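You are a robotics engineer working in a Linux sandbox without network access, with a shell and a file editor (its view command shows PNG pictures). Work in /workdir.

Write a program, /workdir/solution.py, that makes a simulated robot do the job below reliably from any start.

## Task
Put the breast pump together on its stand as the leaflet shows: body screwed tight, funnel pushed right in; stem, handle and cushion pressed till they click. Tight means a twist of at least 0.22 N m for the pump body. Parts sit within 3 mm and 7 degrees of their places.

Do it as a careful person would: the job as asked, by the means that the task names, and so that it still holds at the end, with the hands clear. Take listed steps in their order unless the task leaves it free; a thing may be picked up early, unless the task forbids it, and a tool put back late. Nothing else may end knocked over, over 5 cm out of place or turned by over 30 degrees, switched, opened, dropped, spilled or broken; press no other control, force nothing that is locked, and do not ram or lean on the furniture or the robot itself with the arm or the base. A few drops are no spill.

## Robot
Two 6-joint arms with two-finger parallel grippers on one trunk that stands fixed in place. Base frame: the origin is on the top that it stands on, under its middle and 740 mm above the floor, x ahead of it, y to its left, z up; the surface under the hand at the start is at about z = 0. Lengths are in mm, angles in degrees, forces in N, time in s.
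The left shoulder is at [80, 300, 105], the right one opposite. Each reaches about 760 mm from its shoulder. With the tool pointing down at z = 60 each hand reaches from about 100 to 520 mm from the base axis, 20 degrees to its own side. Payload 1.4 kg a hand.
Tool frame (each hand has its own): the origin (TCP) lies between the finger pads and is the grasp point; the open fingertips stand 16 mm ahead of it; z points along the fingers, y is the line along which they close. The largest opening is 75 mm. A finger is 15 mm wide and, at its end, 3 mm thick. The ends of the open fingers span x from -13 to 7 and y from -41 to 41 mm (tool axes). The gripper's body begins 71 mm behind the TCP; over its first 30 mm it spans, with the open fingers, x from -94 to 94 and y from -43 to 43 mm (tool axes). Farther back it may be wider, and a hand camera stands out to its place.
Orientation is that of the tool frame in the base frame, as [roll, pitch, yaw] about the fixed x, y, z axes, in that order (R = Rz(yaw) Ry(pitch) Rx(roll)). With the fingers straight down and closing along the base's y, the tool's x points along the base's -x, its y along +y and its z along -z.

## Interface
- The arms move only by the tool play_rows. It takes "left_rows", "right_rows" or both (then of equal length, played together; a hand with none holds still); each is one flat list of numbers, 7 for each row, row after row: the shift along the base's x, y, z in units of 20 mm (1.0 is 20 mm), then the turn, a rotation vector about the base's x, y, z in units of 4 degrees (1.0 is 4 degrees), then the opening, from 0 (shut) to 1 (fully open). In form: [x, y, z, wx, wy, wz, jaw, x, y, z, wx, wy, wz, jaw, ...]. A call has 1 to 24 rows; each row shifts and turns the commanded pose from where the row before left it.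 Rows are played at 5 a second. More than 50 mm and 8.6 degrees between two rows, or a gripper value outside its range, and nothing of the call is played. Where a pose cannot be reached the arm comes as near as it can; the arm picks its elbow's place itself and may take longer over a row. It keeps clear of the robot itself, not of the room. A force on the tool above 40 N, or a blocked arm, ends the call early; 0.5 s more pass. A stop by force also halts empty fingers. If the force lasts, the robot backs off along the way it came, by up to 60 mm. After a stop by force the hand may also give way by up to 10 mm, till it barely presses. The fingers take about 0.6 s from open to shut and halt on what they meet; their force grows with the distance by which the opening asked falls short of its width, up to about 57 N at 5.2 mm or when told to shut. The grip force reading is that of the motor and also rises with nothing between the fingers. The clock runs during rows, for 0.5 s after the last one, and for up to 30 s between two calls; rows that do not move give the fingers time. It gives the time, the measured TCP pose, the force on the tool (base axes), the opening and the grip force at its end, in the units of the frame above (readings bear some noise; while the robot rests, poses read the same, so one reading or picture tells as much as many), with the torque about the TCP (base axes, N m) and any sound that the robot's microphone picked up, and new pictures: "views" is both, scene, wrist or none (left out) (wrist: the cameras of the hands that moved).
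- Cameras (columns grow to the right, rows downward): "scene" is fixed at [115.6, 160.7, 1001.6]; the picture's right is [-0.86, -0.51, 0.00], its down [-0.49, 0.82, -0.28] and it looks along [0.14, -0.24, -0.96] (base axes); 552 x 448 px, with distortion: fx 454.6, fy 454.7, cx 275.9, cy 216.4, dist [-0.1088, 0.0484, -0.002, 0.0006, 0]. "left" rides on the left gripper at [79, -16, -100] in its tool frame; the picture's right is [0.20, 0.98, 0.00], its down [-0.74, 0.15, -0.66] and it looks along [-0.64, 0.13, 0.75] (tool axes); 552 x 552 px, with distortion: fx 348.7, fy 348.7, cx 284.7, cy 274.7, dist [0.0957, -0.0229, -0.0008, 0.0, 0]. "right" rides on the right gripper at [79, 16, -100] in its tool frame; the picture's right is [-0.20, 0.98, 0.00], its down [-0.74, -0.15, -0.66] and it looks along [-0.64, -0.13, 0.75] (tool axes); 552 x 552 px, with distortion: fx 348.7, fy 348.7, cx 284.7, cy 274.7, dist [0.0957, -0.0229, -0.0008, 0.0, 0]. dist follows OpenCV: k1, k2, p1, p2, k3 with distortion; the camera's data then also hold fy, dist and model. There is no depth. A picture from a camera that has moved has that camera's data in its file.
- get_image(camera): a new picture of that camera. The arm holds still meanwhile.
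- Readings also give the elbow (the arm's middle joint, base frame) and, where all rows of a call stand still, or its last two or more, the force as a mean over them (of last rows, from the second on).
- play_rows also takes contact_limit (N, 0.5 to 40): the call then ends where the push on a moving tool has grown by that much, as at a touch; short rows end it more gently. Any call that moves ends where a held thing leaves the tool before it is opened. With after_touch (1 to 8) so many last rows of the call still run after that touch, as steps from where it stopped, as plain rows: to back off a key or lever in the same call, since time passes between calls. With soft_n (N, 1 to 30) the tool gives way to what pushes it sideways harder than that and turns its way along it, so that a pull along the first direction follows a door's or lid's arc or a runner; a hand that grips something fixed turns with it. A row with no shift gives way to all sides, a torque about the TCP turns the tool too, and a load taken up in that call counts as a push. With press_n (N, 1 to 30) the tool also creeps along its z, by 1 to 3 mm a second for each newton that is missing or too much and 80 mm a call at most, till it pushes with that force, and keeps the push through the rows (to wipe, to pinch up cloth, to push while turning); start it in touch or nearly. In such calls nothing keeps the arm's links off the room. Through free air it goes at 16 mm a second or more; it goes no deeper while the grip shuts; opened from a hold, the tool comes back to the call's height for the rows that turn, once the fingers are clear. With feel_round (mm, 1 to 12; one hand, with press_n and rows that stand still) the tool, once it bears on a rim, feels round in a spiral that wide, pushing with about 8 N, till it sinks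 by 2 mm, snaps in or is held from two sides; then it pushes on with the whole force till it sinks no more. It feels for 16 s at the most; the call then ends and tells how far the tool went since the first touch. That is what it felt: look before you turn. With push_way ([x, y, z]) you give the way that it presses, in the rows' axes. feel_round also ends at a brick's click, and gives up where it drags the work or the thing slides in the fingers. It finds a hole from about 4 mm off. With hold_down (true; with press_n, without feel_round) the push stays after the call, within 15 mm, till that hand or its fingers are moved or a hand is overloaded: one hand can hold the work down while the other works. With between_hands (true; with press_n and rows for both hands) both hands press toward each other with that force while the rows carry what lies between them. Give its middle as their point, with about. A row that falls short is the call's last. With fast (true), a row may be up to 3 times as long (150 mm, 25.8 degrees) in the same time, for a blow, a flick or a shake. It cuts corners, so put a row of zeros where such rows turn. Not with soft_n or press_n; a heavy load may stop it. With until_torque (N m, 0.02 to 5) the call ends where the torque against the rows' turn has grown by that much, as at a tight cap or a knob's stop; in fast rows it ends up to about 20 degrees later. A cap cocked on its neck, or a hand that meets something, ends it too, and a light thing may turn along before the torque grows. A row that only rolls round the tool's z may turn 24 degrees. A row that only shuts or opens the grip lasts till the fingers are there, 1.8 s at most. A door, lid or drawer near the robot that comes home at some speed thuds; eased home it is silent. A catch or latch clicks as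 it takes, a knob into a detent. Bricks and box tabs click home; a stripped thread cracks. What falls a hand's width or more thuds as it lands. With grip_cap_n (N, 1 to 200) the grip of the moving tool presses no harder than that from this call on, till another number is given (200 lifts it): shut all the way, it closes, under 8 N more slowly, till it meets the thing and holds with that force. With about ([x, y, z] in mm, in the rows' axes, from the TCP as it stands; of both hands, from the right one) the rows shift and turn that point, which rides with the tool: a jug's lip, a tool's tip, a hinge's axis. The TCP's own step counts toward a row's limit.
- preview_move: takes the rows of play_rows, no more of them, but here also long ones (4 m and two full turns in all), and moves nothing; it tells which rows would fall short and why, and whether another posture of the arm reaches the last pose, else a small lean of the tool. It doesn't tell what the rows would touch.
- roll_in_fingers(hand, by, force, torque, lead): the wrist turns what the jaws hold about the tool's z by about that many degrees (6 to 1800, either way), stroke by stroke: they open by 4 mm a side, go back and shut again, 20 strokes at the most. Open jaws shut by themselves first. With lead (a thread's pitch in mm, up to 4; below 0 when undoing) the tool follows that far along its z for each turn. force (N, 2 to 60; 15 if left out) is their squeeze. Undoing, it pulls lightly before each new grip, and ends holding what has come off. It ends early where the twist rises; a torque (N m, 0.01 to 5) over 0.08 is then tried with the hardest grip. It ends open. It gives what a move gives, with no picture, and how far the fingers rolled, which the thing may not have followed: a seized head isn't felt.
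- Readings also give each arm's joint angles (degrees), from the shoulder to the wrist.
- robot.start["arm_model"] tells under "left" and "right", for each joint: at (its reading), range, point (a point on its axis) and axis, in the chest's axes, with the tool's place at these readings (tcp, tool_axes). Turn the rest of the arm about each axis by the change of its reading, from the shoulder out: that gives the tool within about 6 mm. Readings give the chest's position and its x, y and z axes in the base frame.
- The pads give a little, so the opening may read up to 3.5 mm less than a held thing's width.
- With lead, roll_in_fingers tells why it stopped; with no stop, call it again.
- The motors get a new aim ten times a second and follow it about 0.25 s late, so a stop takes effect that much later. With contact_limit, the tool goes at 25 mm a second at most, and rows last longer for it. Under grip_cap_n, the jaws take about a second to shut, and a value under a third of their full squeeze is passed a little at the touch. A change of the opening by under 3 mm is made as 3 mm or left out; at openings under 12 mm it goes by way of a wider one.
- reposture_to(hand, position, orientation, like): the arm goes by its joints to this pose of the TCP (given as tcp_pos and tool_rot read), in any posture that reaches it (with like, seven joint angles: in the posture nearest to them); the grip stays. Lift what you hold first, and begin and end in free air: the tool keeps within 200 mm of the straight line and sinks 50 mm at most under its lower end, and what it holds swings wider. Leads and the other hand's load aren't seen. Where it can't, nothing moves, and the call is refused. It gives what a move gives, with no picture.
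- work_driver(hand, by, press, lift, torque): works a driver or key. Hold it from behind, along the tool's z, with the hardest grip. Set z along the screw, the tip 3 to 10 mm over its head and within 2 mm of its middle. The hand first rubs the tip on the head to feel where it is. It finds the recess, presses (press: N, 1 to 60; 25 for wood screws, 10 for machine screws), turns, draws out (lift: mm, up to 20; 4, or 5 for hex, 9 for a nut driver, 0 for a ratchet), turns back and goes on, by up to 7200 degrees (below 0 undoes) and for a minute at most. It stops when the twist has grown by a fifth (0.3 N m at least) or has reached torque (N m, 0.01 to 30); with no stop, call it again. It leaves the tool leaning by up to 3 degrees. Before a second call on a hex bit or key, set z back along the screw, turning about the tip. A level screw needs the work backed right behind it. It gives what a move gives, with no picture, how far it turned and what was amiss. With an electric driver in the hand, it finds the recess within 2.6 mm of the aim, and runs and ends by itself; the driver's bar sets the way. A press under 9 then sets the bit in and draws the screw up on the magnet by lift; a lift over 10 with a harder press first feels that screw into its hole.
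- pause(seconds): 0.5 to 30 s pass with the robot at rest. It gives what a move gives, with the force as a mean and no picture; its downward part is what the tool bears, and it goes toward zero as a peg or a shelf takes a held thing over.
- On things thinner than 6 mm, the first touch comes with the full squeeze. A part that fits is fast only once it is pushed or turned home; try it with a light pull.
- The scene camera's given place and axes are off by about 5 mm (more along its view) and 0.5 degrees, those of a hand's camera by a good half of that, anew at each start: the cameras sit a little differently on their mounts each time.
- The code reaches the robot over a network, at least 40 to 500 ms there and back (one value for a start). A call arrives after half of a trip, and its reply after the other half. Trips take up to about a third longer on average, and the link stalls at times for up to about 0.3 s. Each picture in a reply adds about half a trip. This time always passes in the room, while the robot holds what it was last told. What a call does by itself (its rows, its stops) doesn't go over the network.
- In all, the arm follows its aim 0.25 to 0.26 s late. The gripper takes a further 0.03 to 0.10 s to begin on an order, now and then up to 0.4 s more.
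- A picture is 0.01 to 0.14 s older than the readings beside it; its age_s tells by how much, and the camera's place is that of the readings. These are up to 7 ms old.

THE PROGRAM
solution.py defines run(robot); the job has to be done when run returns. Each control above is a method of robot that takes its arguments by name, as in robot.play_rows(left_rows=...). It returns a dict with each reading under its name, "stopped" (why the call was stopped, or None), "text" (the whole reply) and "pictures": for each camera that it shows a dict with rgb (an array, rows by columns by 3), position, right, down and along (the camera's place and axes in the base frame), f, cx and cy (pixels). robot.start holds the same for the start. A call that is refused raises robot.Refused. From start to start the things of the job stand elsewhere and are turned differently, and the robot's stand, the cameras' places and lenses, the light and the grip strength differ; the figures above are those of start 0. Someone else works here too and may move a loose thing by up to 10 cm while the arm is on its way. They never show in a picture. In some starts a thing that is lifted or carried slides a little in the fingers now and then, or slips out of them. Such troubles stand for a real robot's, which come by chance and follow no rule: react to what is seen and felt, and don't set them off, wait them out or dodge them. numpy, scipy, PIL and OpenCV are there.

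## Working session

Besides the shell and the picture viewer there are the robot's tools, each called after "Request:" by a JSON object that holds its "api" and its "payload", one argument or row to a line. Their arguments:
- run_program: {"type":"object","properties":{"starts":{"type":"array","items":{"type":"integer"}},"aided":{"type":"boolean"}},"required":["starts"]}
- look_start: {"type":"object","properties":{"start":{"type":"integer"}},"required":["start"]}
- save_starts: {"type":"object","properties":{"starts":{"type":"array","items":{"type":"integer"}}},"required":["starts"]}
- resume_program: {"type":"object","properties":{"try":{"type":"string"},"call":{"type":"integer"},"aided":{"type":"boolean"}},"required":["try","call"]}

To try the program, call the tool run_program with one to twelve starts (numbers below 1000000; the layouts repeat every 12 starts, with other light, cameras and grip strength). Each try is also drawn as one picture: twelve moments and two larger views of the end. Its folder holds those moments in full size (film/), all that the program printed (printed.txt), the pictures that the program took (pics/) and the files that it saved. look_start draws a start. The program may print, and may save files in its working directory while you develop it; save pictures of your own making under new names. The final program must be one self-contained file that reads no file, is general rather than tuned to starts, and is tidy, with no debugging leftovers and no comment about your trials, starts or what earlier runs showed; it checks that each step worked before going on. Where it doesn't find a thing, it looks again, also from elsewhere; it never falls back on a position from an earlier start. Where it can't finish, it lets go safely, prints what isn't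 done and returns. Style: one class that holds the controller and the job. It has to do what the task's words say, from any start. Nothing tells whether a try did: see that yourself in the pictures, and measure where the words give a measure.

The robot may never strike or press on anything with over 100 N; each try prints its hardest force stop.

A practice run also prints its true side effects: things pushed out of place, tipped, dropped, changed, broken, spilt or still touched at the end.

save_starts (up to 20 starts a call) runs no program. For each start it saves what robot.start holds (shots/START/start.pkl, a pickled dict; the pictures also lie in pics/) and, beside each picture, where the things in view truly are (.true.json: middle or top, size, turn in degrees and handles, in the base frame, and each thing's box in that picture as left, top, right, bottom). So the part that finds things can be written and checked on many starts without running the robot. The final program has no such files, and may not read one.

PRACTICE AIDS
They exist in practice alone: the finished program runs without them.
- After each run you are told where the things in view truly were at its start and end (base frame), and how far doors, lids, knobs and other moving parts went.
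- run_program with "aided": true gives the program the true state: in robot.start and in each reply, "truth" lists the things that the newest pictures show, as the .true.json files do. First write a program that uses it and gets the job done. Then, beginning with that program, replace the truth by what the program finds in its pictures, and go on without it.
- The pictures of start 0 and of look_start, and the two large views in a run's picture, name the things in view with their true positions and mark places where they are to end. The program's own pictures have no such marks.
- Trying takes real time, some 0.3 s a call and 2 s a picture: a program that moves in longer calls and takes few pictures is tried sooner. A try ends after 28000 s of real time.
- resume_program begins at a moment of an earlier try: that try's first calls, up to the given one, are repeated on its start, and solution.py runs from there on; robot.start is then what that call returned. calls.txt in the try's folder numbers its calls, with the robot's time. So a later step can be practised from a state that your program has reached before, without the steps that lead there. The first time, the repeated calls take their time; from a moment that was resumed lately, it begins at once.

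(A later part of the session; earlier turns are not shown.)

```bash
cd /workdir; cat src/g_job.py
```

```text
    # ------------------------------------------------------------ gripping

    def viewpoint(self, hand, point, reach, apart_from=None):
        """A free tool pose from which the hand's camera sees a point from about this far, below the fingers."""
        bearing = heading(point - SHOULDER[hand])
        swing, tilt, far = (g.ravel() for g in np.meshgrid(np.arange(-75, 76, 15), np.arange(0, 71, 10), (1, 1.2, 1.5)))
        sight = unit(np.array([0, -0.36, 1]))
        T = shift(point) @ aimed(bearing + swing, tilt) @ shift(-apply(camera_mount(hand), np.outer(far * reach, sight)))
        q = self.solve(hand, T)
        cost = np.abs(swing) / 90 + np.abs(tilt - 25) / 40 + 3 * far
        eyes = apply(T, camera_mount(hand)[:3, 3])
        if apart_from is not None:
            cost += np.abs(angle_between(eyes - point, apart_from - point) - 90) / 25
        centres, radii = self.balls(OTHER[hand], self.arms[OTHER[hand]].q, self.arms[OTHER[hand]].gap)
        cost += 2 * hidden_by_balls(np.c_[centres, radii + 5][radii > 5], point, eyes).any(1)
        cost += 2 * hidden(self.solids([n for n in self.things() if distance(self.solids([n]), point[None])[0] > 25]), point, eyes)
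        fine = np.flatnonzero(leeway(q) > 4)
        fine = fine[self.clearance(hand, q[fine], FULL_GAP, laden=True) > 20] if len(fine) else fine
        return T[fine[cost[fine].argmin()]] if len(fine) else None

    def middle(self, name):
        return apply(self.where(name), SKINS[name].mean(0))

    def nearest_hand(self, point):
        return min(SIDE, key=lambda hand: norm(SHOULDER[hand] - point))

    def nearest_tool(self, point):
        return min(SIDE, key=lambda hand: norm(self.where(hand)[:3, 3] - point))

    def go_to_see(self, hand, point, reach, apart_from=None):
        """Takes a hand's camera to where it sees a point; tells whether there is such a place."""
        T, arm = self.viewpoint(hand, point, reach, apart_from), self.arms[hand]
        if T is not None:
            arm.opening = arm.opening if arm.held else FULL_GAP
            self.travel(hand, T)
        return T is not None

    def inspect(self, hand, *names, reach=200):
        """Measures these things from where a hand's camera sees the last of them."""
        return self.look(hand, *names) if self.go_to_see(hand, self.middle(names[-1]), reach) else [None] * len(names)

    def rate_grips(self, hand, name, part_poses, grips, way_out, wanted=True, force=0 * UP, alone=True):
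        """Cost of holding a part at these poses with these grips, pushing with a force, and of the way out; inf if impossible."""
        tools = part_poses @ grips.pose
        shape, tools = tools.shape[:-2], tools.reshape(-1, 4, 4)
        opening = np.broadcast_to(grips.opening, shape).ravel()
        q = self.solve(hand, shift(np.multiply.outer((0, 0.5, 1), way_out[None])) @ tools)
        left = np.minimum(leeway(q).min(0), leeway(q[0] + joint_give(hand, q[0], force)))
        cost = np.where((left > 3) & np.broadcast_to(wanted, shape).ravel(), 3 / np.maximum(left, 1), np.inf)
        for gap in np.unique(opening):
            k = np.flatnonzero(np.isfinite(cost) & (opening == gap))
            if len(k):
                room = self.clearance(hand, q[:, k].reshape(-1, 6), gap, [name], alone=alone).reshape(3, -1).min(0)
                cost[k] += np.where(room > 0.5, 1.5 / np.maximum(room, 0.5), np.inf)
        for T in self.shunned:
            alike = angle_between(tools[:, :3, :3].swapaxes(1, 2), T[:3, :3].T).max(1) < 25
            cost += 4 * (alike & (norm(tools[:, :3, 3] - T[:3, 3], axis=1) < 30))
        return (cost + np.nan_to_num(np.abs(q[0, :, 4] - 90) / 90 + np.abs(q[0, :, 5]) / 200)).reshape(shape)

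    def cheapest(self, hand, grips, cost):
        k = np.unravel_index(cost.argmin(), cost.shape)
        return Record(cost=cost[k], hand=hand, pose=grips.pose[k], width=grips.width[k[0], 0], opening=grips.opening[k[0], 0])

    def seat(self, name):
        return self.where(PARTS[name].on) @ PARTS[name].seat

    def way_off(self, name):
        """The direction in which a part comes away from where it is."""
        return self.seat(name)[:3, 2] if name == 'funnel' and self.nodes[name].parent == 'body' else UP

    def rate_taking(self, hand, name):
        grips, way_out = GRIPS[name], self.way_off(name) * (PARTS[name].lift + 15)
        return grips.cost + self.rate_grips(hand, name, self.where(name), grips, way_out, np.isfinite(grips.cost))

    def rate_giving(self, hand, name, grips, spins=0, wanted=True):
        part, seat = PARTS[name], self.seat(name)
        force = -min(part.push, FIRM_PUSH) * seat[:3, 2]
        return self.rate_grips(hand, name, seat @ rz(spins), grips, seat[:3, 2] * (part.depth + 15), wanted, force)

    def choose_grip(self, name, taking=None):
        """The hand and grip that suit both taking a part up and putting it in its place."""
        options = []
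        for hand in SIDE:
            take = taking[hand] if taking else self.rate_taking(hand, name)
            wanted = np.isfinite(take) if PARTS[name].keyed else np.isfinite(take).any(1)[:, None]
            give = self.rate_giving(hand, name, GRIPS[name], wanted=wanted)
            options.append(self.cheapest(hand, GRIPS[name], take + (give if PARTS[name].keyed else give.min(1, keepdims=True))))
        return min(options, key=lambda option: option.cost)

    def grasp(self, name, grip, height):
        """Comes down on a thing from this height, watching it, and closes the fingers on it."""
        hand, arm, part = grip.hand, self.arms[grip.hand], PARTS[name]
        if not np.isfinite(grip.cost):
            raise Trouble(f'there is no way to grip the {name}')

        def tool(above):
            return shift(above * self.way_off(name)) @ self.where(name) @ grip.pose

        arm.opening = grip.opening
        self.travel(hand, tool(height))
        seen = self.look(hand, name)
        if seen == [False] and not (name in self.seated and any(self.look(hand, *self.lineage(name)[1:3]))):
            self.miss(name)
        self.settle(hand, tool(height), 1.5)
        self.move(hand, tool(3))
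        if not any(seen + self.look(hand, name)) and name not in self.seated:
            self.miss(name)
        self.settle(hand, tool(0), 0.6)
        self.set_opening(hand, part.shut, grip_cap_n=part.squeeze)
        if not (0.5 * grip.width if part.squeeze < 200 else grip.width - 4.5) < arm.gap < grip.width + 3:
            self.shunned.append(tool(0))
            self.unsettle(name)
            raise Trouble(f'the fingers missed the {name}')

    def pick(self, name):
        """Takes a part up; gives the hand that holds it."""
        part, grip = PARTS[name], self.choose_grip(name)
        hand = grip.hand if np.isfinite(grip.cost) else self.nearest_hand(self.middle(name))
        self.rest(OTHER[hand], self.middle(name))
        self.examine(hand, name)
        grip, way = self.choose_grip(name), self.way_off(name)
        hand, arm = grip.hand, self.arms[grip.hand]
        self.rest(OTHER[hand], self.middle(name))
        self.grasp(name, grip, part.lift + 15)
        arm.held, arm.width, arm.source = name, grip.width, (self.nodes[name].parent, self.nodes[name].local, way)
        self.attach(name, hand)
        self.loosen(name, scatter((2, 3, 2, 0.7, 1.5, 0.7), grip.pose))
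        self.centre_in_fingers(hand, name)
        self.move(hand, shift(way * (part.lift + 15)) @ self.where(hand), 3 if part.shut else 8)
        self.check_held(hand)
        if self.look(hand, name) == [False]:
            self.feel_for(hand)
        return hand

    def feel_for(self, hand):
        """Finds out by a squeeze whether a part that does not show is still between the fingers."""
        name = self.arms[hand].held
        self.set_opening(hand, 0)
        self.check_held(hand)
        self.set_opening(hand, PARTS[name].shut)
        self.unsettle(name)

    def centre_in_fingers(self, hand, name):
        """Takes in that the closed fingers hold a round part with its axis midway between them."""
        G = self.relative(name, hand)[0]
        pad = inv(G) @ shift((0, 0, 8))
        axis = unit(G[:3, 2] * (1, 0, 1))
        straight = G @ to_pose(np.r_[G[:3, :3].T @ np.cross(G[:3, 2], axis) * np.degrees(1), 0, 0, 0])
        straight = shift((0, -apply(straight, UP * pad[2, 3])[1], 0)) @ straight
        frame = rise(pad[2, 3]) @ rz(heading(pad[:3, 1]) - 90)
        self.observe(name, hand, straight, np.linalg.inv(scatter((1.5, 1e3, 1e3, 1e3, 0.4, 1e3), frame)))

    def let_go(self, hand, onto, way_out):
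        """Opens the hand and draws it back; the part is then taken to rest on the given thing."""
        arm = self.arms[hand]
        name, arm.held = arm.held, None
        self.attach(name, onto)
        self.loosen(name, scatter((3, 3, 1, 3, 3, 3) if PARTS[name].shut else (1.5, 1.5, 1, 0.7, 0.7, 1.5)))
        self.set_opening(hand, min(FULL_GAP, arm.width + 18))
        self.move(hand, shift(way_out) @ self.where(hand), 8)
        if 'thud' in self.heard:
            self.lose(name)

    def put_back(self, hand):
        """Sets a held part down where it was taken from."""
        name, (parent, local, way) = self.arms[hand].held, self.arms[hand].source

        def tool(above):
            return shift(above * way) @ self.where(parent) @ local @ inv(self.relative(name, hand)[0])

        self.rest(OTHER[hand], tool(0)[:3, 3])
        self.travel(hand, tool(PARTS[name].lift + 15))
        self.look(hand, *filter(None, (parent, name)))
        self.settle(hand, tool(PARTS[name].lift))
        self.move(hand, tool(1), 3)
        self.heard = ''
        self.let_go(hand, parent, way * (PARTS[name].lift + 15))
        self.met.add(name)

    # ------------------------------------------------------------ putting in

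    def tool_for(self, hand, name, aim, height):
        """The tool's pose when the held part is this far short of its place, which aim turns and shifts."""
        return self.seat(name) @ aim @ rise(height) @ inv(self.relative(name, hand)[0])

    def offset(self, name):
        """How far a part is from its place: across, along its axis, and in tilt."""
        T = inv(self.seat(name)) @ self.where(name)
        middle = apply(T, UP * SKINS[name][:, 2].mean()) - UP * SKINS[name][:, 2].mean()
        return norm(middle[:2]), middle[2], angle_between(T[:3, 2], UP)

    def watch(self, cameras, name):
        """Measures a held part and what it goes on with these cameras."""
        names = dict.fromkeys(self.lineage(PARTS[name].on)[1::-1] + self.seated[-1:] + [name])
        seen = np.array([self.look(camera, *names) for camera in cameras], bool).any(0)
        return seen[:-1].any(), seen[-1]

    def peek(self, hand, name):
        """Looks from one side past the held part, which hides its place."""
        poses = rise(20) @ self.where(hand) @ shift([(0, -70, 0), (0, 70, 0)])
        poses = poses[leeway(self.solve(hand, poses)) > 2]
        room = self.clearance(hand, self.solve(hand, poses), laden=True) if len(poses) else [0]
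        if max(room) > ROOM:
            self.travel(hand, poses[np.argmax(room)])
            self.watch([hand], name)

    def insert(self, hand, name):
        """Brings the held part before its place, lines it up by both hands' cameras and slides it in; gives the aim."""
        part, helper = PARTS[name], OTHER[hand]
        spins = np.arange(0, 1 if part.keyed else 360, 5)
        held = Record(pose=inv(self.relative(name, hand)[0]), opening=min(FULL_GAP, self.arms[hand].width + 18))
        cost = self.rate_giving(hand, name, held, spins)
        if not np.isfinite(cost.min()):
            self.put_back(hand)
            raise Trouble(f'the {name} cannot be brought to its place in this grip')
        aim, cameras = rz(spins[cost.argmin()]), [hand]
        self.travel(hand, self.tool_for(hand, name, aim, part.depth + 15))
        self.check_held(hand)
        if not self.watch(cameras, name)[0]:
            self.peek(hand, name)
            self.travel(hand, self.tool_for(hand, name, aim, part.depth + 15))
        point = (2 * apply(self.seat(name), UP * (part.depth + 5)) + self.middle(part.on)) / 3
        if self.go_to_see(helper, point, 215, self.where(hand + ' camera')[:3, 3]):
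            self.watch([helper], name)
            cameras.append(helper)
        for nudge in NUDGES:
            self.move(hand, self.tool_for(hand, name, aim, part.depth + 6))
            self.settle(hand, self.tool_for(hand, name, aim, part.depth + 4))
            place_seen, part_seen = self.watch(cameras, name)
            if not place_seen:
                self.miss(part.on)
            if not part_seen:
                self.feel_for(hand)
                raise Trouble(f'the {name} does not show in the fingers')
            self.settle(hand, self.tool_for(hand, name, aim @ nudge, part.depth + 2))
            if self.slide_in(hand, name, aim @ nudge, cameras):
                return aim
        raise Trouble(f'the {name} does not go in')

    def slide_in(self, hand, name, aim, cameras):
        """Tells whether the part went in; it backs out again where it did not."""
        part, start = PARTS[name], self.where(hand)
        height = part.depth + 2
        for goal in [part.depth - 8] * (part.depth - part.short > 15) + [part.short]:
            done = self.follow(hand, self.tool_for(hand, name, aim, np.linspace(height, goal, int((height - goal) / 2) + 2)[1:]))
            self.check_held(hand)
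            if height > part.depth:
                self.jostle()
                self.watch(cameras, name)
            height = goal
            if not done or self.offset(name)[1] > goal + 3:
                self.move(hand, start, 4)
                self.jostle()
                return False
        return True

    def jostle(self, times=1):
        """Allows for the bottle having rocked in the stand, and the stand having crept."""
        self.loosen('stand', times * scatter((0, 0, 0, 0.7, 0.7, 0)))
        if 'bottle' in self.seated:
            self.loosen('bottle', times * scatter((1, 1, 0, 0.4, 0.4, 0)))

    # ------------------------------------------------------------ pressing

    def bearing(self, hand, T, way, force):
        """Joint aims at which the tool stays on the line through T along way and pushes along it."""
        q = self.solve(hand, shift((self.where(hand) - T)[:3, 3] @ way * way) @ T)
        return q + self.arms[hand].trim + joint_give(hand, q, force * way)

    def press(self, hand, T, way, forces):
        """Pushes harder and harder, while the holder pushes back, till something is heard or gives way."""
        holder, held_at = self.holder, self.where(self.holder)
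        for force in forces:
            paths = {hand: [self.bearing(hand, T, way, force)] * 2}
            if holder:
                q = self.solve(holder, shift(0.3 * force * brace(way)) @ held_at)
                paths[holder] = [q + self.arms[holder].trim + joint_give(holder, q, force * brace(way))] * 2
< truncated lines 278-297 >
...self.seat(name)[:3, 2]
        if way[2] > -0.9 and not self.holder:
            self.grasp('handle', self.choose_hold(OTHER[hand], way), 30)
            self.holder = OTHER[hand]
        if ahead > 1:
            self.move(hand, shift(ahead * way) @ self.where(hand), 2)
        poses = {h: self.where(h) for h in (hand, self.holder) if h}
        self.press(hand, poses[hand], way, [force for force in FORCES if force <= push])
        self.ease_off(poses if push >= FIRM_PUSH else {h: self.where(h) for h in poses})
        self.jostle()

    def draw_back(self, hand, way, opening=FULL_GAP):
        self.set_opening(hand, opening, grip_cap_n=200)
        self.move(hand, shift(way) @ self.where(hand))

    def rate_hold(self, hand, T):
        """The cost of the other hand's hold while this one pushes into the port at T."""
        plan = self.imagined()
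        plan.arms[hand].q = self.solve(hand, T)
        return plan.choose_hold(OTHER[hand], -self.seat('funnel')[:3, 2]).cost

    def choose_poke(self):
        seat, options = self.seat('cushion'), []
        for hand in [OTHER[self.holder]] if self.holder else SIDE:
            cost = self.rate_grips(hand, 'cushion', seat, POKE, 25 * seat[:3, 2], force=-FIRM_PUSH * seat[:3, 2], alone=not self.holder)
            options.append(self.cheapest(hand, POKE, cost + POKE.cost))
            if np.isfinite(cost.min()) and not self.holder:
                options[-1].cost += self.rate_hold(hand, seat @ options[-1].pose)
        return min(options, key=lambda option: option.cost)

    def poke(self, name):
        """Presses the cushion home with the fingertips inside it."""
        axis, grip = self.seat(name)[:3, 2], self.choose_poke()
        if not np.isfinite(grip.cost):
            raise Trouble(f'the {name} cannot be pressed')
        hand = grip.hand
        if not self.holder:
            self.rest(OTHER[hand])
        self.nodes[name].local = PARTS[name].seat
        self.set_opening(hand, grip.opening, grip_cap_n=200)
        self.travel(hand, self.seat(name) @ rise(25) @ grip.pose)
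        self.look(hand, PARTS[name].on, name)
        self.settle(hand, self.seat(name) @ rise(18) @ grip.pose, 0.8)
        self.press_home(hand, name, max(FORCES), 13)
        self.draw_back(hand, 32 * axis, grip.opening - 8)
        self.nodes[name].local = PARTS[name].seat
        if 'thud' in self.heard:
            self.lose(name)

    # ------------------------------------------------------------ screwing

    def imagined(self):
        """A copy of the estimate to plan with."""
        plan = copy(self)
        plan.nodes, plan.arms, plan.cov = deepcopy(self.nodes), deepcopy(self.arms), self.cov.copy()
        return plan

    def best_stroke(self, hand, wanted, force, alone=True):
        """The grip on the body from which a hand can turn it best by the wanted angle, and how far."""
        grips, way = GRIPS['body'], int(np.sign(wanted))
        cost = self.rate_grips(hand, 'body', self.where('body'), grips, UP * 20, force=-force * UP, alone=alone)
        reach = np.cumprod([np.roll(np.isfinite(cost), -way * k, 1) for k in range(20)], 0).sum(0) * 10 - 10
        reach = np.minimum(reach, abs(wanted))
        halfway = np.take_along_axis(cost, (np.arange(len(SPINS)) + way * (reach // 20).astype(int)) % len(SPINS), 1)
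        cost += grips.cost + halfway + (abs(wanted) - reach) / 7 + norm(self.where(hand)[:3, 3] - self.middle('body')) / 100
        cost[reach < min(abs(wanted), TWIST)] = np.inf
        grip = self.cheapest(hand, grips, cost)
        grip.angle = way * reach.flat[cost.argmin()]
        return grip

    def stroke(self, wanted, force=0):
        """Turns the body once by up to the wanted angle, bearing down on it; gives the angle."""
        grip = min((self.best_stroke(hand, wanted, force) for hand in SIDE), key=lambda option: option.cost)
        hand = grip.hand
        self.rest(OTHER[hand])
        self.grasp('body', grip, 20)
        T = self.where(hand)
        poses = spun(T, np.linspace(0, grip.angle, int(abs(grip.angle) // 5) + 2), self.where('body'))
        if force:
            self.play({hand: [self.bearing(hand, T, -UP, force)] * 2})
        self.play({hand: [self.bearing(hand, rise(-0.2 * force) @ P, -UP, force) for P in poses]})
        if force:
            self.ease_off({hand: poses[-1]})
        return self.end_stroke(hand, T)

    def end_stroke(self, hand, T):
        """Takes in how far the hand has turned the body since it was at T, and lets go; gives that angle."""
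        node, turned = self.nodes['body'], to_vector(self.where(hand) @ inv(T))[2]
        node.local = node.local @ rz(turned) @ rise(max(min(turned / 120, 0), min(-self.offset('body')[1], 0)))
        self.loosen('body', scatter((0.3, 0.3, 4, 0.2, 0.2, 0.7)))
        self.jostle(2)
        self.draw_back(hand, 20 * UP)
        return turned

    def choose_twist(self):
        """The grips for holding the bottle with one hand and twisting the body with the other."""
        pairs = []
        for holder in SIDE:
            plan, cost = self.imagined(), SIDE_HOLD.cost
            for _ in range(2):
                cost = cost + plan.rate_grips(holder, 'bottle', self.where('bottle'), SIDE_HOLD, 12 * UP, np.isfinite(cost)) / 2
                plan.nodes['body'].local = plan.nodes['body'].local @ rz(-TWIST)
            plan = self.imagined()
            for _ in range(12):
                hold = self.cheapest(holder, SIDE_HOLD, cost)
                if np.isfinite(hold.cost):
                    cost[:, cost.min(0).argmin()] = np.inf
                    plan.arms[holder].q, plan.arms[holder].gap = self.solve(holder, self.where('bottle') @ hold.pose), hold.width
                    pairs.append((hold, plan.best_stroke(OTHER[holder], -TWIST, 0, alone=False)))
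        return min(pairs, key=lambda pair: pair[0].cost + pair[1].cost, default=(hold, hold))

    def tighten(self):
        """Twists the body while the other hand holds the bottle; tells whether it has become tight."""
        hold, grip = self.choose_twist()
        if not np.isfinite(hold.cost + grip.cost):
            return False
        hand, arm, holder = grip.hand, self.arms[grip.hand], self.arms[hold.hand]
        self.rest(hand)
        self.grasp('bottle', hold, 12)
        self.grasp('body', grip, 20)
        T, axis, before = self.where(hand), self.where('body'), arm.torque[2] - holder.torque[2]
        for angle in np.arange(1, TWIST, 1.0):
            self.follow(hand, [spun(T, -angle, axis)])
            twist = (arm.torque[2] - holder.torque[2] - before) / 2
            if twist > TIGHT:
                break
        self.end_stroke(hand, T)
        self.draw_back(hold.hand, 12 * UP)
        return twist > TIGHT

    def screw(self):
        """Runs the body down its thread, then tightens it."""
        for _ in range(20):
            down = self.screwed > THREAD
            if down and self.tighten():
                return self.straighten()
            self.screwed -= self.stroke(-70 if down else -150, SCREW_PUSH)
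        raise Trouble('the body does not get tight')

    def straighten(self):
        """Looks at the pump, and stands it upright where the bottle leans in the stand."""
        for _ in range(3):
            hand = self.nearest_hand(self.middle('body'))
            self.rest(OTHER[hand])
            self.jostle()
            if not any(self.inspect(hand, 'body', 'stand', 'bottle', reach=260)):
                self.miss('bottle')
            if self.offset('bottle')[2] < 2:
                return
            name = 'handle' if 'handle' in self.seated else 'body'
            grips = GRIPS[name]
            grip = min((self.cheapest(h, grips, self.rate_taking(h, name)) for h in SIDE), key=lambda option: option.cost)
            self.rest(OTHER[grip.hand])
            self.grasp(name, grip, 30)
            bottle = self.nodes['bottle']
            upright = PARTS['bottle'].seat @ rz(heading(bottle.local[:3, 0]))
            T = self.where('stand') @ upright @ inv(self.where('bottle')) @ self.where(grip.hand)
            self.move(grip.hand, T, 3)
            self.heard = ''
            self.press(grip.hand, T, -UP, [6])
            self.ease_off({grip.hand: T})
            bottle.local = upright
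            self.draw_back(grip.hand, 30 * UP)
        raise Trouble('the bottle leans in the stand')

    def rate_turn(self, angle, taking):
        """What the steps that are left would cost with the body turned by this angle."""
        plan, cost = self.imagined(), abs(angle) / 400
        plan.nodes['body'].local = plan.nodes['body'].local @ rz(angle)
        for name in ('handle', 'funnel', 'cushion'):
            grip = plan.choose_grip(name, taking[name])
            cost += grip.cost
            if not np.isfinite(cost):
                return cost
            plan.nodes[name].parent, plan.nodes[name].local = PARTS[name].on, PARTS[name].seat
            if name == 'funnel':
                spin = SPINS[plan.rate_giving(grip.hand, name, grip, SPINS).argmin()]
                cost += plan.rate_hold(grip.hand, plan.seat(name) @ rz(spin) @ grip.pose)
        return cost + plan.choose_poke().cost

    def turn_pump(self):
        """Turns the pump in its stand so that one hand can push into the port while the other holds against it."""
        taking = {name: {hand: self.rate_taking(hand, name) for hand in SIDE} for name in ('handle', 'funnel', 'cushion')}
        hand = min(SIDE, key=lambda h: taking['funnel'][h].min())
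        goals = heading(self.middle('body') - SHOULDER[hand]) + np.arange(-70, 71, 10)
        costs = np.array([self.rate_turn(wrap(goal - heading(self.where('body')[:3, 0])), taking) for goal in goals])
        if not np.isfinite(costs.min()):
            raise Trouble('no turn of the pump lets the hands reach the port')
        goal = goals[np.convolve(np.pad(costs.clip(max=costs.min() + 8), 1, 'edge'), (1, 2, 1), 'valid').argmin()]
        for _ in range(6):
            angle = wrap(goal - heading(self.where('body')[:3, 0]))
            if abs(angle) < 5:
                return self.straighten()
            self.stroke(angle)
            self.look(self.nearest_tool(self.middle('body')), 'body')
        raise Trouble('the pump does not turn')

    # ------------------------------------------------------------ the leaflet's steps

    def put_in(self, name):
        """Takes a part, puts it in its place, presses it as hard as its grip allows, and lets go."""
        part = PARTS[name]
        hand = self.nodes[name].parent if self.nodes[name].parent in SIDE else self.pick(name)
        self.heard = ''
        self.insert(hand, name)
        if part.push:
            self.press_home(hand, name, part.push, part.short - 1.5)
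        self.let_go(hand, part.on, self.seat(name)[:3, 2] * (part.lift + 10))

    def is_home(self, name):
        """Tells whether a part shows in its place and has clicked if it should; looks from elsewhere in case of doubt."""
        node, part, hand = self.nodes[name], PARTS[name], self.nearest_tool(self.middle(name))
        seat, slack = part.seat @ rise(part.short * (name == 'body')), 4 if part.snaps else 2 if part.short else 0
        self.loosen(name, scatter((1.5, 1.5, 0, 0.7, 0.7, 1.5)))
        sightings = []
        for look in (partial(self.look, hand), partial(self.inspect, hand), partial(self.inspect, OTHER[hand])):
            sightings.append(look(part.on, name)[1])
            across, along, tilt = self.offset(name)
            there = sightings[-1] and across < 3.5 + slack and along < 3 + slack + norm(seat - part.seat) and tilt < 7 + slack
            if there:
                break
            self.unsettle(name)
        if False in sightings and not any(sightings):
            self.clicked.discard(name)
            self.lose(name)
        home = name in self.clicked if part.snaps else there
        if home:
            self.observe(name, part.on, seat @ rz(heading((inv(seat) @ node.local)[:3, 0])), np.diag([1, 1, 0, 3, 3, 2]))
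        return home

    def mount(self, name):
        """Gets a part home; one that an earlier attempt has left at its place is looked at first."""
        there = self.nodes[name].parent == PARTS[name].on
        if not (there and self.is_home(name)):
            self.heard = ''
            if not (there and name == 'cushion'):
                self.put_in(name)
            if name == 'cushion' and 'snap' not in self.heard:
                self.poke(name)
            if 'snap' in self.heard:
                self.clicked.add(name)
            if self.holder:
                self.draw_back(self.holder, 30 * UP)
                self.holder = None
            if not self.is_home(name):
                raise Trouble(f'the {name} is not home')
        self.seated.append(name)

    def withdraw(self):
        """Frees the hands of all but a part that is well held, draws them back from what is near, and folds the arms up."""
        self.holder = None
        for hand, arm in self.arms.items():
            if not arm.held and arm.gap > arm.opening + 2:
                self.set_opening(hand, FULL_GAP, grip_cap_n=200)
            T = self.where(hand)
            ways = shift(35 * unit(np.r_[UP - np.multiply.outer((0, 1, 3), T[:3, 2]), [-T[:3, 2]]])) @ T
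            ways = ways[leeway(self.solve(hand, ways)) > 1]
            if len(ways) and self.clearance(hand, arm.q[None], laden=True)[0] < 15:
                self.move(hand, ways[self.clearance(hand, self.solve(hand, ways), laden=True).argmax()], 6)
        for hand in sorted(SIDE, key=lambda h: bool(self.arms[h].held)):
            with suppress(Trouble):
                self.rest(hand)

    def attempt(self, step, *arguments):
        """Does a step, starting it over where it goes wrong."""
        for failures in range(TRIES):
            try:
                if failures:
                    self.withdraw()
                self.glance()
                return step(*arguments)
            except Trouble:
                if failures == TRIES - 1:
                    raise

    def run(self):
        steps = [(f'{name} in place', self.mount, name) for name in PARTS] + [('pump upright', self.straighten)]
        steps[3:3] = [('body tight', self.screw), ('port turned to the hands', self.turn_pump)]
        try:
            for hand in SIDE:
                self.calibrate_mount(hand, self.robot.start['pictures'][hand])
            while steps:
                self.attempt(*steps[0][1:])
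                steps.pop(0)
        except (Trouble, self.robot.Refused) as trouble:
            print(f'Stopped, since {trouble}. Not done:', ', '.join(step[0] for step in steps))
        for hand in SIDE:
            with suppress(Trouble, self.robot.Refused):
                self.withdraw()
                if self.arms[hand].held:
                    self.put_back(hand)
                    self.rest(hand)


def run(robot):
    PumpJob(robot).run()
```

```bash
cd /workdir; sed -n 268,305p src/g_job.py; cat dev/job.py; cat dev/res.sh dev/sum.sh dev/lg.sh dev/full.py
```

```text
        return q + self.arms[hand].trim + joint_give(hand, q, force * way)

    def press(self, hand, T, way, forces):
        """Pushes harder and harder, while the holder pushes back, till something is heard or gives way."""
        holder, held_at = self.holder, self.where(self.holder)
        for force in forces:
            paths = {hand: [self.bearing(hand, T, way, force)] * 2}
            if holder:
                q = self.solve(holder, shift(0.3 * force * brace(way)) @ held_at)
                paths[holder] = [q + self.arms[holder].trim + joint_give(holder, q, force * brace(way))] * 2
            if not self.play(paths) or self.heard or (self.where(hand) - T)[:3, 3] @ way > 16:
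                break

    def ease_off(self, poses):
        """Takes the load off these hands, which end at the given poses."""
        for _ in range(2):
            if self.play({hand: np.linspace(self.arms[hand].aim, self.solve(hand, T) + self.arms[hand].trim, 5)[1:]
                          for hand, T in poses.items()}):
                break

    def choose_hold(self, hand, way):
        """The best grip on the handle's cap for holding the pump against a push this way."""
        grips, T, force = GRIPS['handle'], self.where('handle'), FIRM_PUSH * brace(way)
        askew = angle_between((T @ grips.pose)[..., :3, 2], force)
        cost = self.rate_grips(hand, 'handle', T, grips, 30 * UP, np.isfinite(grips.cost) & (askew < 80), force, alone=False)
        return self.cheapest(hand, grips, cost + (askew / 30) ** 2)

    def press_home(self, hand, name, push, ahead):
        """Goes ahead and presses a part into its place; where that is sideways, the other hand holds the pump first."""
        way = -self.seat(name)[:3, 2]
        if way[2] > -0.9 and not self.holder:
            self.grasp('handle', self.choose_hold(OTHER[hand], way), 30)
            self.holder = OTHER[hand]
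        if ahead > 1:
            self.move(hand, shift(ahead * way) @ self.where(hand), 2)
        poses = {h: self.where(h) for h in (hand, self.holder) if h}
        self.press(hand, poses[hand], way, [force for force in FORCES if force <= push])
        self.ease_off(poses if push >= FIRM_PUSH else {h: self.where(h) for h in poses})
from harness import *
def caller(k=2): return sys._getframe(k)
CUR=[]
def _tinit(t,msg):
    Exception.__init__(t,msg)
    if CUR: CUR[0].say('TROUBLE',msg,[(f.name,f.lineno) for f in traceback.extract_stack() if f.filename.endswith('pump.py')][2:]); print('trouble:',msg)
Trouble.__init__=_tinit
class Job(Dev):
    def __init__(s,*a):
        s.clicked=set(); s.holder=None; s.shunned=[]; super().__init__(*a); CUR[:]=[s]
    def play(s,paths,**o):
        r=super().play(paths,**o); f=caller(); v=f.f_locals
        if f.f_code.co_name=='press':
            h,T,holder=v['hand'],v['T'],v['holder']; a=s.arms[h]
            s.say(f"F{v['force']}",a.force,'off',(s.where(h)-T)[:3,3],'gap',a.gap,*(['| H',s.arms[holder].force,(s.where(holder)-v['held_at'])[:3,3]] if holder else []))
        return r
    def end_stroke(s,hand,T):
        v=caller().f_locals; r=super().end_stroke(hand,T)
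        s.say('STROKE',hand,round(r),*([f"twist {v['twist']:.2f} at",v['angle']] if 'twist' in v else [])); return r
    def offset(s,name):
        r=super().offset(name); f=caller(); v=f.f_locals
        if f.f_code.co_name=='slide_in': s.say('in',name,v['goal'],np.array(r),'F',s.arms[v['hand']].force,'gap',s.arms[v['hand']].gap)
        if f.f_code.co_name in('is_home','straighten','check_pump'): s.say('PLACE',name,v.get('sightings',''),np.array(r),s.tr(name))
        return r
    def attempt(s,step,*a):
        super().attempt(step,*a); label=' '.join([step.__name__,*a]); s.show(); s.done=getattr(s,'done',[])+[label]; s.ck(label)
    def show(s,*names):
        if 'truth' not in s.robot.start: return
        s.call('get_image',camera='scene')
        s.say('   TRUE',*[f"{n} {t['centre']} t{t['tilt']} y{t['yaw']:.0f} |" for n in names or ['stand']+s.seated for t in [truth_of(s.last,n)] if t])
    def grasp(s,name,grip,height):
        s.say('GRASP',name,grip.hand,f'cost {grip.cost:.1f} lean {angle_between(grip.pose[:3,2],-UP):.0f}',getattr(grip,'angle',''))
        try: super().grasp(name,grip,height)
        finally: s.say('   gap',s.arms[grip.hand].gap)
    def candidates(s,view,name):
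        for fits in super().candidates(view,name):
            t=truth_of(s.last,name); cam=s.where(view.camera); m=np.array([f.merit for f in fits])
            if len(fits) and not t: s.say('  find',view.camera[:5],name,f'unlisted {m.max():.2f}')
            elif len(fits):
                e=np.array([norm(apply(cam@f.pose,MID[name])[:2]-t['centre'][:2]) for f in fits]); ok=e<(60 if name in('leaflet',*TRAYS) else 40)
                s.say('  find',view.camera[:5],name,f"{m[ok].max(initial=0):.2f}/{m[~ok].max(initial=0):.2f}")
            yield fits
    def accept(s,view,name,fit):
        super().accept(view,name,fit)
        if fit.merit>0 and not getattr(s,'plan',0): s.say('FOUND',name,view.camera[:5],f'{fit.merit:.2f}',s.where(name)[:3,3],s.tr(name))
    def imagined(s):
        p=super().imagined(); p.plan=1; return p
    def search(s,view):
        super().search(view); im=view.rgb.copy()
        for k in s.things():
            for p in outline(view,SHAPES[k],s.relative(k,view.camera)[0],s.cover(view,k)).pixels.round().astype(int): im[p[1],p[0]]=(255,0,0)
        cv2.imwrite(f'fits/{s.n:03d}_search.png',im[...,::-1])
def go(robot,ck=None,f=None,cls=Job):
    s=cls(robot,ck)
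    try: f(s) if f else s.run()
    except (Exception,KeyboardInterrupt) as e: s.say(traceback.format_exc()); print('EXC',repr(e))
    s.dump()
# res.sh RUN CK step...   writes a stub that goes on from a checkpoint
R=$1; K=$2; shift; shift
cat > /workdir/solution.py <<X
import sys; sys.path.insert(0,'/workdir/dev')
from job import *
def f(s):
    for n in '$*'.split():
        s.attempt(s.mount,n) if n in PARTS else s.attempt(getattr(s,n))
    s.withdraw()
def run(robot): go(robot, ck='/workdir/runs/$R/ck$K.pkl', f=f)
X
# sum.sh RUN: short account of each try of a batch
for d in /workdir/runs/$1_*; do echo "== $(basename $d) $(grep CHECKPOINT $d/log.txt | tail -1)"; grep -E "TROUBLE|Traceback|Error|  ! " $d/log.txt | grep -v "heard: snap" | sed -E "s/\('([a-z_]+)', [0-9]+\)/\1/g" | cut -c1-${W:-170}; grep -B1 -E "heard: snap" $d/log.txt | grep -v -E "snap|^--" | awk '{printf "%s ", $2}'; grep -o "twist.*" $d/log.txt | tr '\n' ' '; echo; done
# usage: lg.sh run from to [grep -v pattern]
awk -v a=$2 -v b=$3 '{ if (match($0,/^\[[0-9]+\]/)) n=substr($0,2,RLENGTH-2)+0; if (n>=a && n<=b) print }' /workdir/runs/$1*/log.txt | grep -v -E "${4:-hidden}" | sed -E 's/ +/ /g; s/\[ /[/g; s/\.0\b//g' | cut -c1-${W:-200}
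import sys; sys.path.insert(0,'/workdir/dev')
from job import *
def run(robot): go(robot)
```

```bash
cd /workdir; W=170 sh dev/lg.sh 045_start64 300 400
```

```text
[301] right body q0.60 s0.61 sur2 [0.3 -0.3 -0.2 1.8 0.7 0.2] d225 r1.3 e[0.5 0.2 -1. ] t0
[301] right diaphragm q0.85 s0.48 sur1 [0.2 -0.6 -0.1 0.3 -0.5 -0.1] d219 r-0.1 e[0.6 0.5 -1.4] t0
[301] right stem q0.65 s0.31 sur2 [-0.2 0. 0. -1.1 -0.7 1.1] d216 r0.1 e[2.2 0.7 -2.6] t1
[305] left body q0.52 s0.71 sur1 [0. 0. -0.1 -0.5 -0.3 -0.2] d180 r0.3 e[0.5 0.3 -1.1] t0
[305] left diaphragm q0.69 s0.44 sur0 [-0.1 0.1 -0. -0. -0.2 -0.1] d153 r0.1 e[0.9 0.3 -1.7] t0
[305] left stem q0.40 s0.76 sur1 [-0.2 0.6 0.1 0.7 0.3 -0.4] d134 r1.1 e[1.3 0.7 -1.2] t1
[305] left stem q0.64 s0.76 sur1 [-0.5 1.1 0.4 3.1 1.5 -1.7] d134 r4.2 e[1.3 0.7 -1.2] t1
[306] right body q0.57 s0.62 sur1 [0.2 -0.2 -0.1 0.9 0.6 -0.3] d225 r0.9 e[0.5 0.2 -1.1] t0
[306] right diaphragm q0.86 s0.48 sur1 [0.2 -0.4 -0.1 0.1 -0.2 -0.1] d219 r-0.1 e[0.9 0.3 -1.7] t0
[306] right stem q0.62 s0.32 sur1 [-0.2 -0.2 -0.1 -1.4 -0.8 1.2] d214 r0.2 e[3.3 -0.2 -2.3] t1
[309] left body q0.53 s0.73 sur3 [0.3 0. -0.4 -0.3 -1.3 -0.9] d168 r1.7 e[0.5 0.2 -1.1] t0
[309] left stem q0.52 s0.62 sur1 [-0.3 -0. 0.2 0.8 0.2 -0.6] d134 r1 e[1.6 0.4 -2.2] t0
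[310] right body q0.57 s0.61 sur1 [0.1 -0.1 -0.1 1.1 0.5 -0.3] d225 r1 e[1. -0.3 -1.1] t0
[310] in stem 1.5 [0.8 1. 0.2] F [2.5 -0.8 2.6] gap 17.7
[311] F4 [0.9 0.1 7.2] off [0.7 -1.2 -0.6] gap 17.7
[312] F4 [-1.8 -0.3 3.8] off [1.7 -0.4 -0.7] gap 17.7
[313] F4 [-2.3 0. 5.7] off [1.8 -0.3 -0.7] gap 17.7
[314] F8 [-0.8 0.8 9.1] off [1.3 -1.4 -1.1] gap 17.7
[315] F12 [-2. 1.5 13.8] off [1. -0.3 -1.7] gap 17.7
[316] F16 [-1. 1.6 15.8] off [0.6 0.4 -3. ] gap 17.7
[317] F19 [-1.1 1.7 15.2] off [-0. 0.8 -5.1] gap 17.7
[318] ! play_rows None ['heard: snap']
[318] F22 [-1. 0.1 20.5] off [-0.9 2.3 -7.8] gap 17.7
[322] left diaphragm q0.77 s0.26 sur0 [-0.3 0.1 0. 0.4 -0.6 -0.1] d162 r0.6 e[0.5 0.7 -1.8] t0
[322] left stem q0.52 s0.83 sur1 [0.6 -1. -0.2 -0.1 -0.9 -1. ] d150 r-0.1 e[3.9 0.5 -1.3] t0
[322] PLACE stem [True] [1.8 -1.1 1.7] true [298, 155, 201] z[185, 218] t0 y-48 err [3.2 0.1 -2.5] t0.8 y-51
[323] TRUE stand [297, 155, 12] t0 y-158 | bottle [298, 155, 53] t0 y131 | body [293, 146, 136] t0 y63 | diaphragm [298, 155, 182] t0 y-46 | stem [298, 155, 201] t0 y-48 
[323] CHECKPOINT mount stem cpu 42
[324] scene stand q0.73 s0.69 sur1 [0. 0. -0. 0.6 0.7 0.4] d1078 r0.2 e[-1.2 -0.4 -0.7] t0
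[324] scene grey tray q0.77 s0.76 sur2 [0.3 -0.7 -0.2 -0.8 -0.2 -0.4] d1226 r0.7 e[0. -0.1 -1.1] t0
[324] scene blue tray q0.59 s0.42 sur1 [0.4 -0. 0.1 0.3 0. -0.4] d988 r0.3 e[-0.3 -0.3 0.8] t0
[327] right handle q0.56 s0.95 sur1 [0.4 0.4 -0.2 0.6 -1.5 0.1] d200 r-1.1 e[-1.1 -1.8 0. ] t0
[327] GRASP handle right cost 2.8 lean 42 
[329] right handle q0.67 s0.99 sur6 [1. -0.4 0.5 -2.5 1.5 1.9] d167 r-2.1 e[-2.3 -2.1 0. ] t0
[332] right handle q0.61 s0.90 sur2 [0.1 0. -0. -1.2 -0.3 -0.1] d154 r-1.1 e[-1.6 -1. -0.5] t0
[336] gap 49
[338] right handle q0.59 s0.89 sur1 [-0.3 0.1 -0.1 0. 0.1 0.8] d153 r-0.2 e[-0.2 -0.6 -1.4] t0
[341] right body q0.52 s0.78 sur8 [-0.5 0. -0. 1.6 1.8 2. ] d162 r0.9 e[0.8 -0.3 -1. ] t0
[341] right handle q0.56 s0.79 sur0 [-0.1 0.1 0.1 -0. -0. 0.1] d153 r-0.1 e[0.6 1. -0.2] t0
[343] left body q0.56 s0.69 sur15 [0. 0. -1.6 1.6 -2.8 -0.8] d217 r3.2 e[-0.2 1.2 -0.7] t0
[343] left handle q0.58 s0.92 sur4 [-0.3 0.3 -1.3 0.9 0.2 -0.1] d217 r0.6 e[0.8 1.2 -0.6] t0
[349] right body q0.58 s0.71 sur1 [-0.2 0.1 0. 0.6 -0.5 -0.1] d155 r0.4 e[0.3 1.3 -0.7] t0
[349] right stem q0.56 s0.28 sur1 [0.1 0.3 -0. 0. 0. -0.6] d136 r-0 e[1.9 2. -1. ] t0
[349] right handle q0.60 s0.75 sur1 [0.1 -0.1 0.2 -0.5 -0.3 0.2] d153 r-0.6 e[1.3 0.8 -0.4] t0
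[350] left body q0.54 s0.71 sur10 [0.2 -0. -1.1 1.2 -1.9 -0.7] d218 r2.4 e[0.4 1.3 -0.7] t0
[350] left handle q0.58 s0.91 sur3 [-0.3 0.2 -0.4 0.8 0.5 -0.5] d220 r0.2 e[1.5 0.8 -0.4] t0
[353] right body q0.59 s0.67 sur1 [-0.2 0.1 -0.1 0.8 -0.5 -0.5] d148 r0.7 e[1.6 1.3 -0.6] t0
[353] right stem q0.45 s0.65 sur2 [0.2 -0.6 -0.1 -1. -0.6 0.4] d135 r0.6 e[3.9 1. -1.3] t0
[353] right stem q0.46 s0.65 sur2 [0.1 -0.8 -0.2 -1. -0.5 0.3] d135 r0.7 e[3.9 1. -1.3] t0
[353] right stem q0.59 s0.65 sur0 [-0.1 -0.2 0.6 -4.9 1.6 0.1] d135 r5 e[3.9 1. -1.3] t0
[353] right handle q0.58 s0.77 sur2 [0. -0.1 0.3 -0.8 -0.5 0.3] d153 r-0.9 e[2.5 0.8 -1.3] t0
[354] left body q0.63 s0.62 sur5 [0.3 -0.7 -1.3 -0.6 -4.4 -1. ] d217 r3.5 e[0.5 5.3 -0.5] t0
[354] left handle q0.61 s0.86 sur4 [-0.1 -0. -0.2 0.7 1. -0.1] d223 r-0.4 e[2.5 0.8 -1.3] t0
[354] in handle 1.5 [1.2 1.5 0.3] F [-3.7 -4.3 -3.2] gap 49
[355] F4 [2.1 2.9 3.7] off [0.1 -0.4 -1.5] gap 49
[356] F4 [-0.3 0.5 3.9] off [0.2 -0.2 -1.8] gap 49
[357] F4 [2.2 4.2 7.1] off [-0.1 -0.1 -2. ] gap 49
[358] F8 [-3.2 -3.7 3.8] off [-0.9 0.1 -3.2] gap 49
[359] F12 [-1.7 -2.4 10.2] off [0. -0.4 -4.3] gap 49
[360] F16 [-3.2 -3.8 12.2] off [-1.5 -0.6 -5.9] gap 49
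[361] F19 [-1.3 -2.6 18. ] off [-2.4 -0.6 -6.7] gap 49
[362] ! play_rows None ['heard: snap']
[362] F22 [-1.6 -3.3 21.3] off [-2.9 -1.9 -9.4] gap 49
[364] TROUBLE the right arm cannot reach that far [('mount', 1834), ('put_in', 1805), ('let_go', 1461), ('move', 917), ('follow', 913)]
[369] scene stand q0.72 s0.69 sur0 [0.3 -0.2 -0. 0.3 -0.1 0.5] d1079 r-0.4 e[-0.6 1.5 -0.7] t0
[369] scene grey tray q0.77 s0.99 sur1 [0.4 -0.5 -0.5 -0.3 0.1 -0.3] d1227 r0.5 e[-0.5 1.3 -1. ] t0
[369] scene blue tray q0.63 s0.46 sur1 [-0.1 0.1 0.3 -0. -0. -1.1] d990 r0.9 e[0.3 -0.6 0.1] t0
[370] PLACE handle [None] [1.3 3.7 0.3] true [307, 175, 145] z[93, 197] t0 y64 err [1. 4.2 2.8] t0.9 y64
[372] left body q0.56 s0.53 sur3 [0.1 0.1 0.6 -0.5 -2.3 -1.1] d226 r2.6 e[0.2 2. -0.7] t0
[372] left handle q0.51 s0.89 sur1 [-1.2 0.1 2.2 -1.5 -1.5 -3.2] d200 r2.7 e[1.1 4.2 2.8] t0
[372] PLACE handle [None, True] [1.3 1.2 1.1] true [307, 175, 145] z[93, 197] t0 y64 err [0.9 2.6 0.3] t0.6 y66
[376] right handle q0.71 s0.65 sur3 [0.7 -0.3 -0.6 -1.3 -1.5 -1. ] d199 r-0.4 e[0.9 2.6 0.3] t0
[376] GRASP handle right cost 0.9 lean 42 
[378] right handle q0.71 s0.68 sur5 [0.7 -0.5 0.1 -1.2 -0.3 1.3] d169 r-1.6 e[2.1 2. -1. ] t0
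[381] right handle q0.60 s0.56 sur3 [1. -0.2 -0.2 -0.5 0.3 0.6] d156 r-0.7 e[2. 2.1 -0.8] t0
[384] gap 48.3
[386] right handle q0.51 s0.71 sur3 [-0.2 -1.7 -2.5 -0.6 0.1 0.7] d154 r-0.8 e[1.6 2.3 0.2] t0
[388] right body q0.08 s0.64 sur0 [-0.2 0. 0.3 -0. -0.3 -0. ] d165 r0 e[5.3 5. -27.8] t2
[388] right body q0.08 s0.61 sur0 [-0.2 0.2 0.4 0. -0.4 -0.2] d165 r0.3 e[5.3 5. -27.8] t2
[388] right body q0.57 s0.60 sur283 [-0. 1.8 -1.2 -3.7 1.4 25.4] d165 r-16.6 e[5.3 5. -27.8] t2
[388] right handle q0.57 s0.65 sur1 [0. -0.1 -0. -0.8 0.2 0.3] d154 r-0.9 e[3.6 3.3 0.1] t2
[390] right body q0.11 s0.30 sur3 [0.3 -0.9 0.1 -0.6 0.3 -0.2] d187 r-0.7 e[-58.7 39. -45.8] t3
[390] right body q0.11 s0.30 sur0 [-0.5 -0.1 0.3 -0.1 0.1 -0.1] d187 r0.1 e[-58.7 39. -45.8] t3
[390] right body q0.11 s0.31 sur0 [-0.9 0.5 -0.5 -1. -0.3 -0.3] d187 r-0 e[-58.7 39. -45.8] t3
[390] right stem q0.13 s0.84 sur0 [-0.2 -0.3 -0.1 -0.5 -0.2 0.2] d159 r0.2 e[-58.2 37.7 -46.2] t3
[390] right stem q0.16 s0.78 sur15 [1.4 0.4 -0.2 1.4 -2.5 -4.5] d159 r-1.1 e[-58.2 37.7 -46.2] t3
[390] right stem q0.20 s1.00 sur7 [-2.7 3.3 -0.5 37.5 10.5 -1.8] d159 r-13.9 e[-58.2 37.7 -46.2] t3
[390] right handle q0.42 s0.96 sur1 [0.1 -0. 0.1 -0.8 0.2 0.3] d154 r-0.8 e[2.3 3.2 -0.1] t3
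[390] right handle q0.42 s0.96 sur0 [0.2 0.2 0.1 -1.2 0.3 0.3] d154 r-1.2 e[2.3 3.2 -0.1] t3
[393] left body q0.13 s0.78 sur14 [0.8 -0.1 -0.2 -2. 0.9 3.2] d225 r-0.6 e[5.3 6. -25.8] t3
[393] left body q0.10 s0.66 sur1 [-0.3 -0. 2.6 -0.8 -0. 0.1] d225 r0.2 e[5.3 6. -25.8] t3
[393] left body q0.64 s0.61 sur182 [1.8 2.5 -0.3 -9.7 -0. 21.6] d225 r-2 e[5.3 6. -25.8] t3
[393] left handle q0.52 s0.93 sur23 [1. 2. -1.7 -3.2 0.2 -3. ] d209 r1.2 e[3.7 2.8 0.4] t3
```

```bash
cd /workdir; cat dev/cl.py; python3 dev/cl.py 045_start64 360 366 right; echo; W=170 sh dev/lg.sh 045_start67 352 475 " q0\."
```

```text
import sys,pickle,glob
sys.path.insert(0,'/workdir/dev')
import numpy as np
np.set_printoptions(precision=1,suppress=True,linewidth=200)
run=glob.glob(f'/workdir/runs/{sys.argv[1]}*')[0]; C=pickle.load(open(run+'/calls.pkl','rb'))
import re
first=int(re.match(r'\[(\d+)\]',open(run+'/log.txt').readline()).group(1))
off=int(sys.argv[5]) if len(sys.argv)>5 else 0
h=sys.argv[4]
for n in range(int(sys.argv[2]),int(sys.argv[3])+1):
    c,a,L=C[n-off]
    if c=='get_image': print(n,'img',a['camera']); continue
    r=np.array(a.get(h+'_rows',[0]*7)).reshape(-1,7)
    print(n,len(r),'cmd',r[:,:3].sum(0)*20,f'jaw{r[-1,6]*75:.0f}','pos',np.array(L[h+'_tcp_pos']),'F',np.array(L[h+'_ft_force']),'gap',L[h+'_finger_gap'],L[h+'_finger_force'],(L['stopped'] or '')[:60],L.get('heard',''))
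360 3 cmd [-1.4 -5.2 -7.5] jaw0 pos [290.7 158.4 199.3] F [-3.2 -3.8 12.2] gap 49.0 59.6  
361 3 cmd [-1.1 -4.  -6.2] jaw0 pos [289.8 158.4 198.4] F [-1.3 -2.6 18. ] gap 49.0 60.0  
362 3 cmd [-1.2 -4.1 -5.4] jaw0 pos [289.3 157.1 195.6] F [-1.6 -3.3 21.3] gap 49.0 59.6  snap
363 5 cmd [ 7.3 27.8 42.8] jaw0 pos [290.8 160.6 207.5] F [1.8 1.2 0.2] gap 49.0 60.0  
364 4 cmd [0. 0. 0.] jaw67 pos [290.7 160.7 208.4] F [-2.7 -2.3 -2. ] gap 67.0 0.0  
365 7 cmd [  3.6 -17.   32.1] jaw67 pos [295.4 143.5 239.9] F [-4.  -4.2 -2. ] gap 67.0 0.1  
366 1 cmd [0 0 0] jaw0 pos [294.8 142.3 237.2] F [2.1 3.1 2.8] gap 67.0 0.1  

[352] scene stand hidden
[355] GRASP handle right cost 4 lean 56 
[361] gap 48.5
[366] right bottle hidden
[366] right stem hidden
[368] left bottle hidden
[368] left stem hidden
[372] right bottle hidden
[372] right stem hidden
[373] left bottle hidden
[379] right bottle hidden
[380] left bottle hidden
[380] in handle 1.5 [1.3 2.1 1. ] F [3.8 3.7 3.5] gap 48.5
[381] F4 [2. 1.5 5.2] off [-0.2 -0.5 -2. ] gap 48.5
[382] F4 [-0.3 -2.6 4.5] off [-0.5 0. -2.6] gap 48.5
[383] F4 [1.7 0.9 6.7] off [-0.4 0.3 -2.6] gap 48.5
[384] F8 [-2.6 -3.8 6.8] off [0.8 -0.6 -4.1] gap 48.5
[385] F12 [-0.8 -0.8 12.6] off [0.1 -0.6 -6. ] gap 48.5
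[386] F16 [-1.1 -3.7 15.8] off [0.1 0.5 -7.3] gap 48.5
[387] F19 [-1.6 -3.9 17.2] off [0.1 0.8 -8.4] gap 48.5
[388] F22 [0.3 -3.9 20.8] off [-1. 0.3 -10.3] gap 48.5
[389] F24 [-1.4 -3.8 21.3] off [-0.7 0.1 -12.7] gap 48.5
[390] F26 [1.1 -4.5 22.9] off [-1.6 -0.5 -16.2] gap 48.5
[394] PLACE handle [True] [1. 2.1 1.8] true [268, 204, 146] z[94, 198] t0 y69 err [2. 2.4 1.1] t2.4 y69
[394] TROUBLE the handle is not home [('mount', 1843)]
[399] left body hidden
[399] left handle hidden
[399] PLACE handle [None] [1. 2.1 1.8] true [268, 204, 146] z[94, 198] t0 y69 err [2. 2.4 1.1] t2.4 y69
[401] PLACE handle [None, True] [1.2 1.7 1.2] true [268, 204, 146] z[94, 198] t0 y69 err [2.3 0.3 0. ] t0.4 y70
[405] GRASP handle right cost 1.1 lean 42 
[413] gap 48.3
[417] right bottle hidden
[417] right stem hidden
[419] left bottle hidden
[419] left stem hidden
[425] right bottle hidden
[426] left bottle hidden
[426] left stem hidden
[435] right bottle hidden
[435] right stem hidden
[436] left bottle hidden
[436] left stem hidden
[436] in handle 1.5 [2.5 15.6 7. ] F [-0.2 1.2 10.8] gap 48.3
[442] right bottle hidden
[442] right stem hidden
[443] left bottle hidden
[443] left stem hidden
[452] right bottle hidden
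[453] left bottle hidden
[453] in handle 1.5 [3.9 1.9 0.7] F [0.7 1.5 7.2] gap 48.3
[454] F4 [-4.1 -7.7 1.1] off [0.5 -0.4 -1.3] gap 48.3
[455] F4 [-0.4 1.7 9.6] off [0.8 -0.5 -1.5] gap 48.3
[456] F4 [1.3 1.6 8.9] off [0.8 -0.5 -1.5] gap 48.3
[457] F8 [-0.2 -0.4 11.9] off [0.8 -0.9 -2.4] gap 48.3
[458] F12 [-1.5 -2. 15. ] off [-0.7 -1.2 -3.7] gap 48.3
[459] F16 [-0.4 -2.7 17.8] off [-1. -1.2 -5.7] gap 48.3
[460] ! play_rows None ['heard: snap']
[460] F19 [-1.8 -2.4 20.9] off [-1.4 -3.2 -9. ] gap 48.3
[462] TROUBLE the right arm cannot reach that far [('mount', 1834), ('put_in', 1805), ('let_go', 1461), ('move', 917), ('follow', 913)]
[468] left body hidden
[468] left handle hidden
[468] PLACE handle [None] [3. 1.8 0.8] true [264, 204, 145] z[93, 197] t0 y80 err [11.2 5.1 -0.8] t5 y68
[470] PLACE handle [None, False] [8.1 2. 4.4] true [264, 204, 145] z[93, 197] t0 y80 err [11.2 5. -0.4] t5 y68
[472] right handle hidden
[472] PLACE handle [None, False, None] [8.3 2. 4.6] true [264, 204, 145] z[93, 197] t0 y80 err [11.2 5. -0.3] t5 y68
[472] TROUBLE the handle has got away [('mount', 1831), ('is_home', 1822), ('lose', 900)]
[475] find scene handle 0.01/0.00
```

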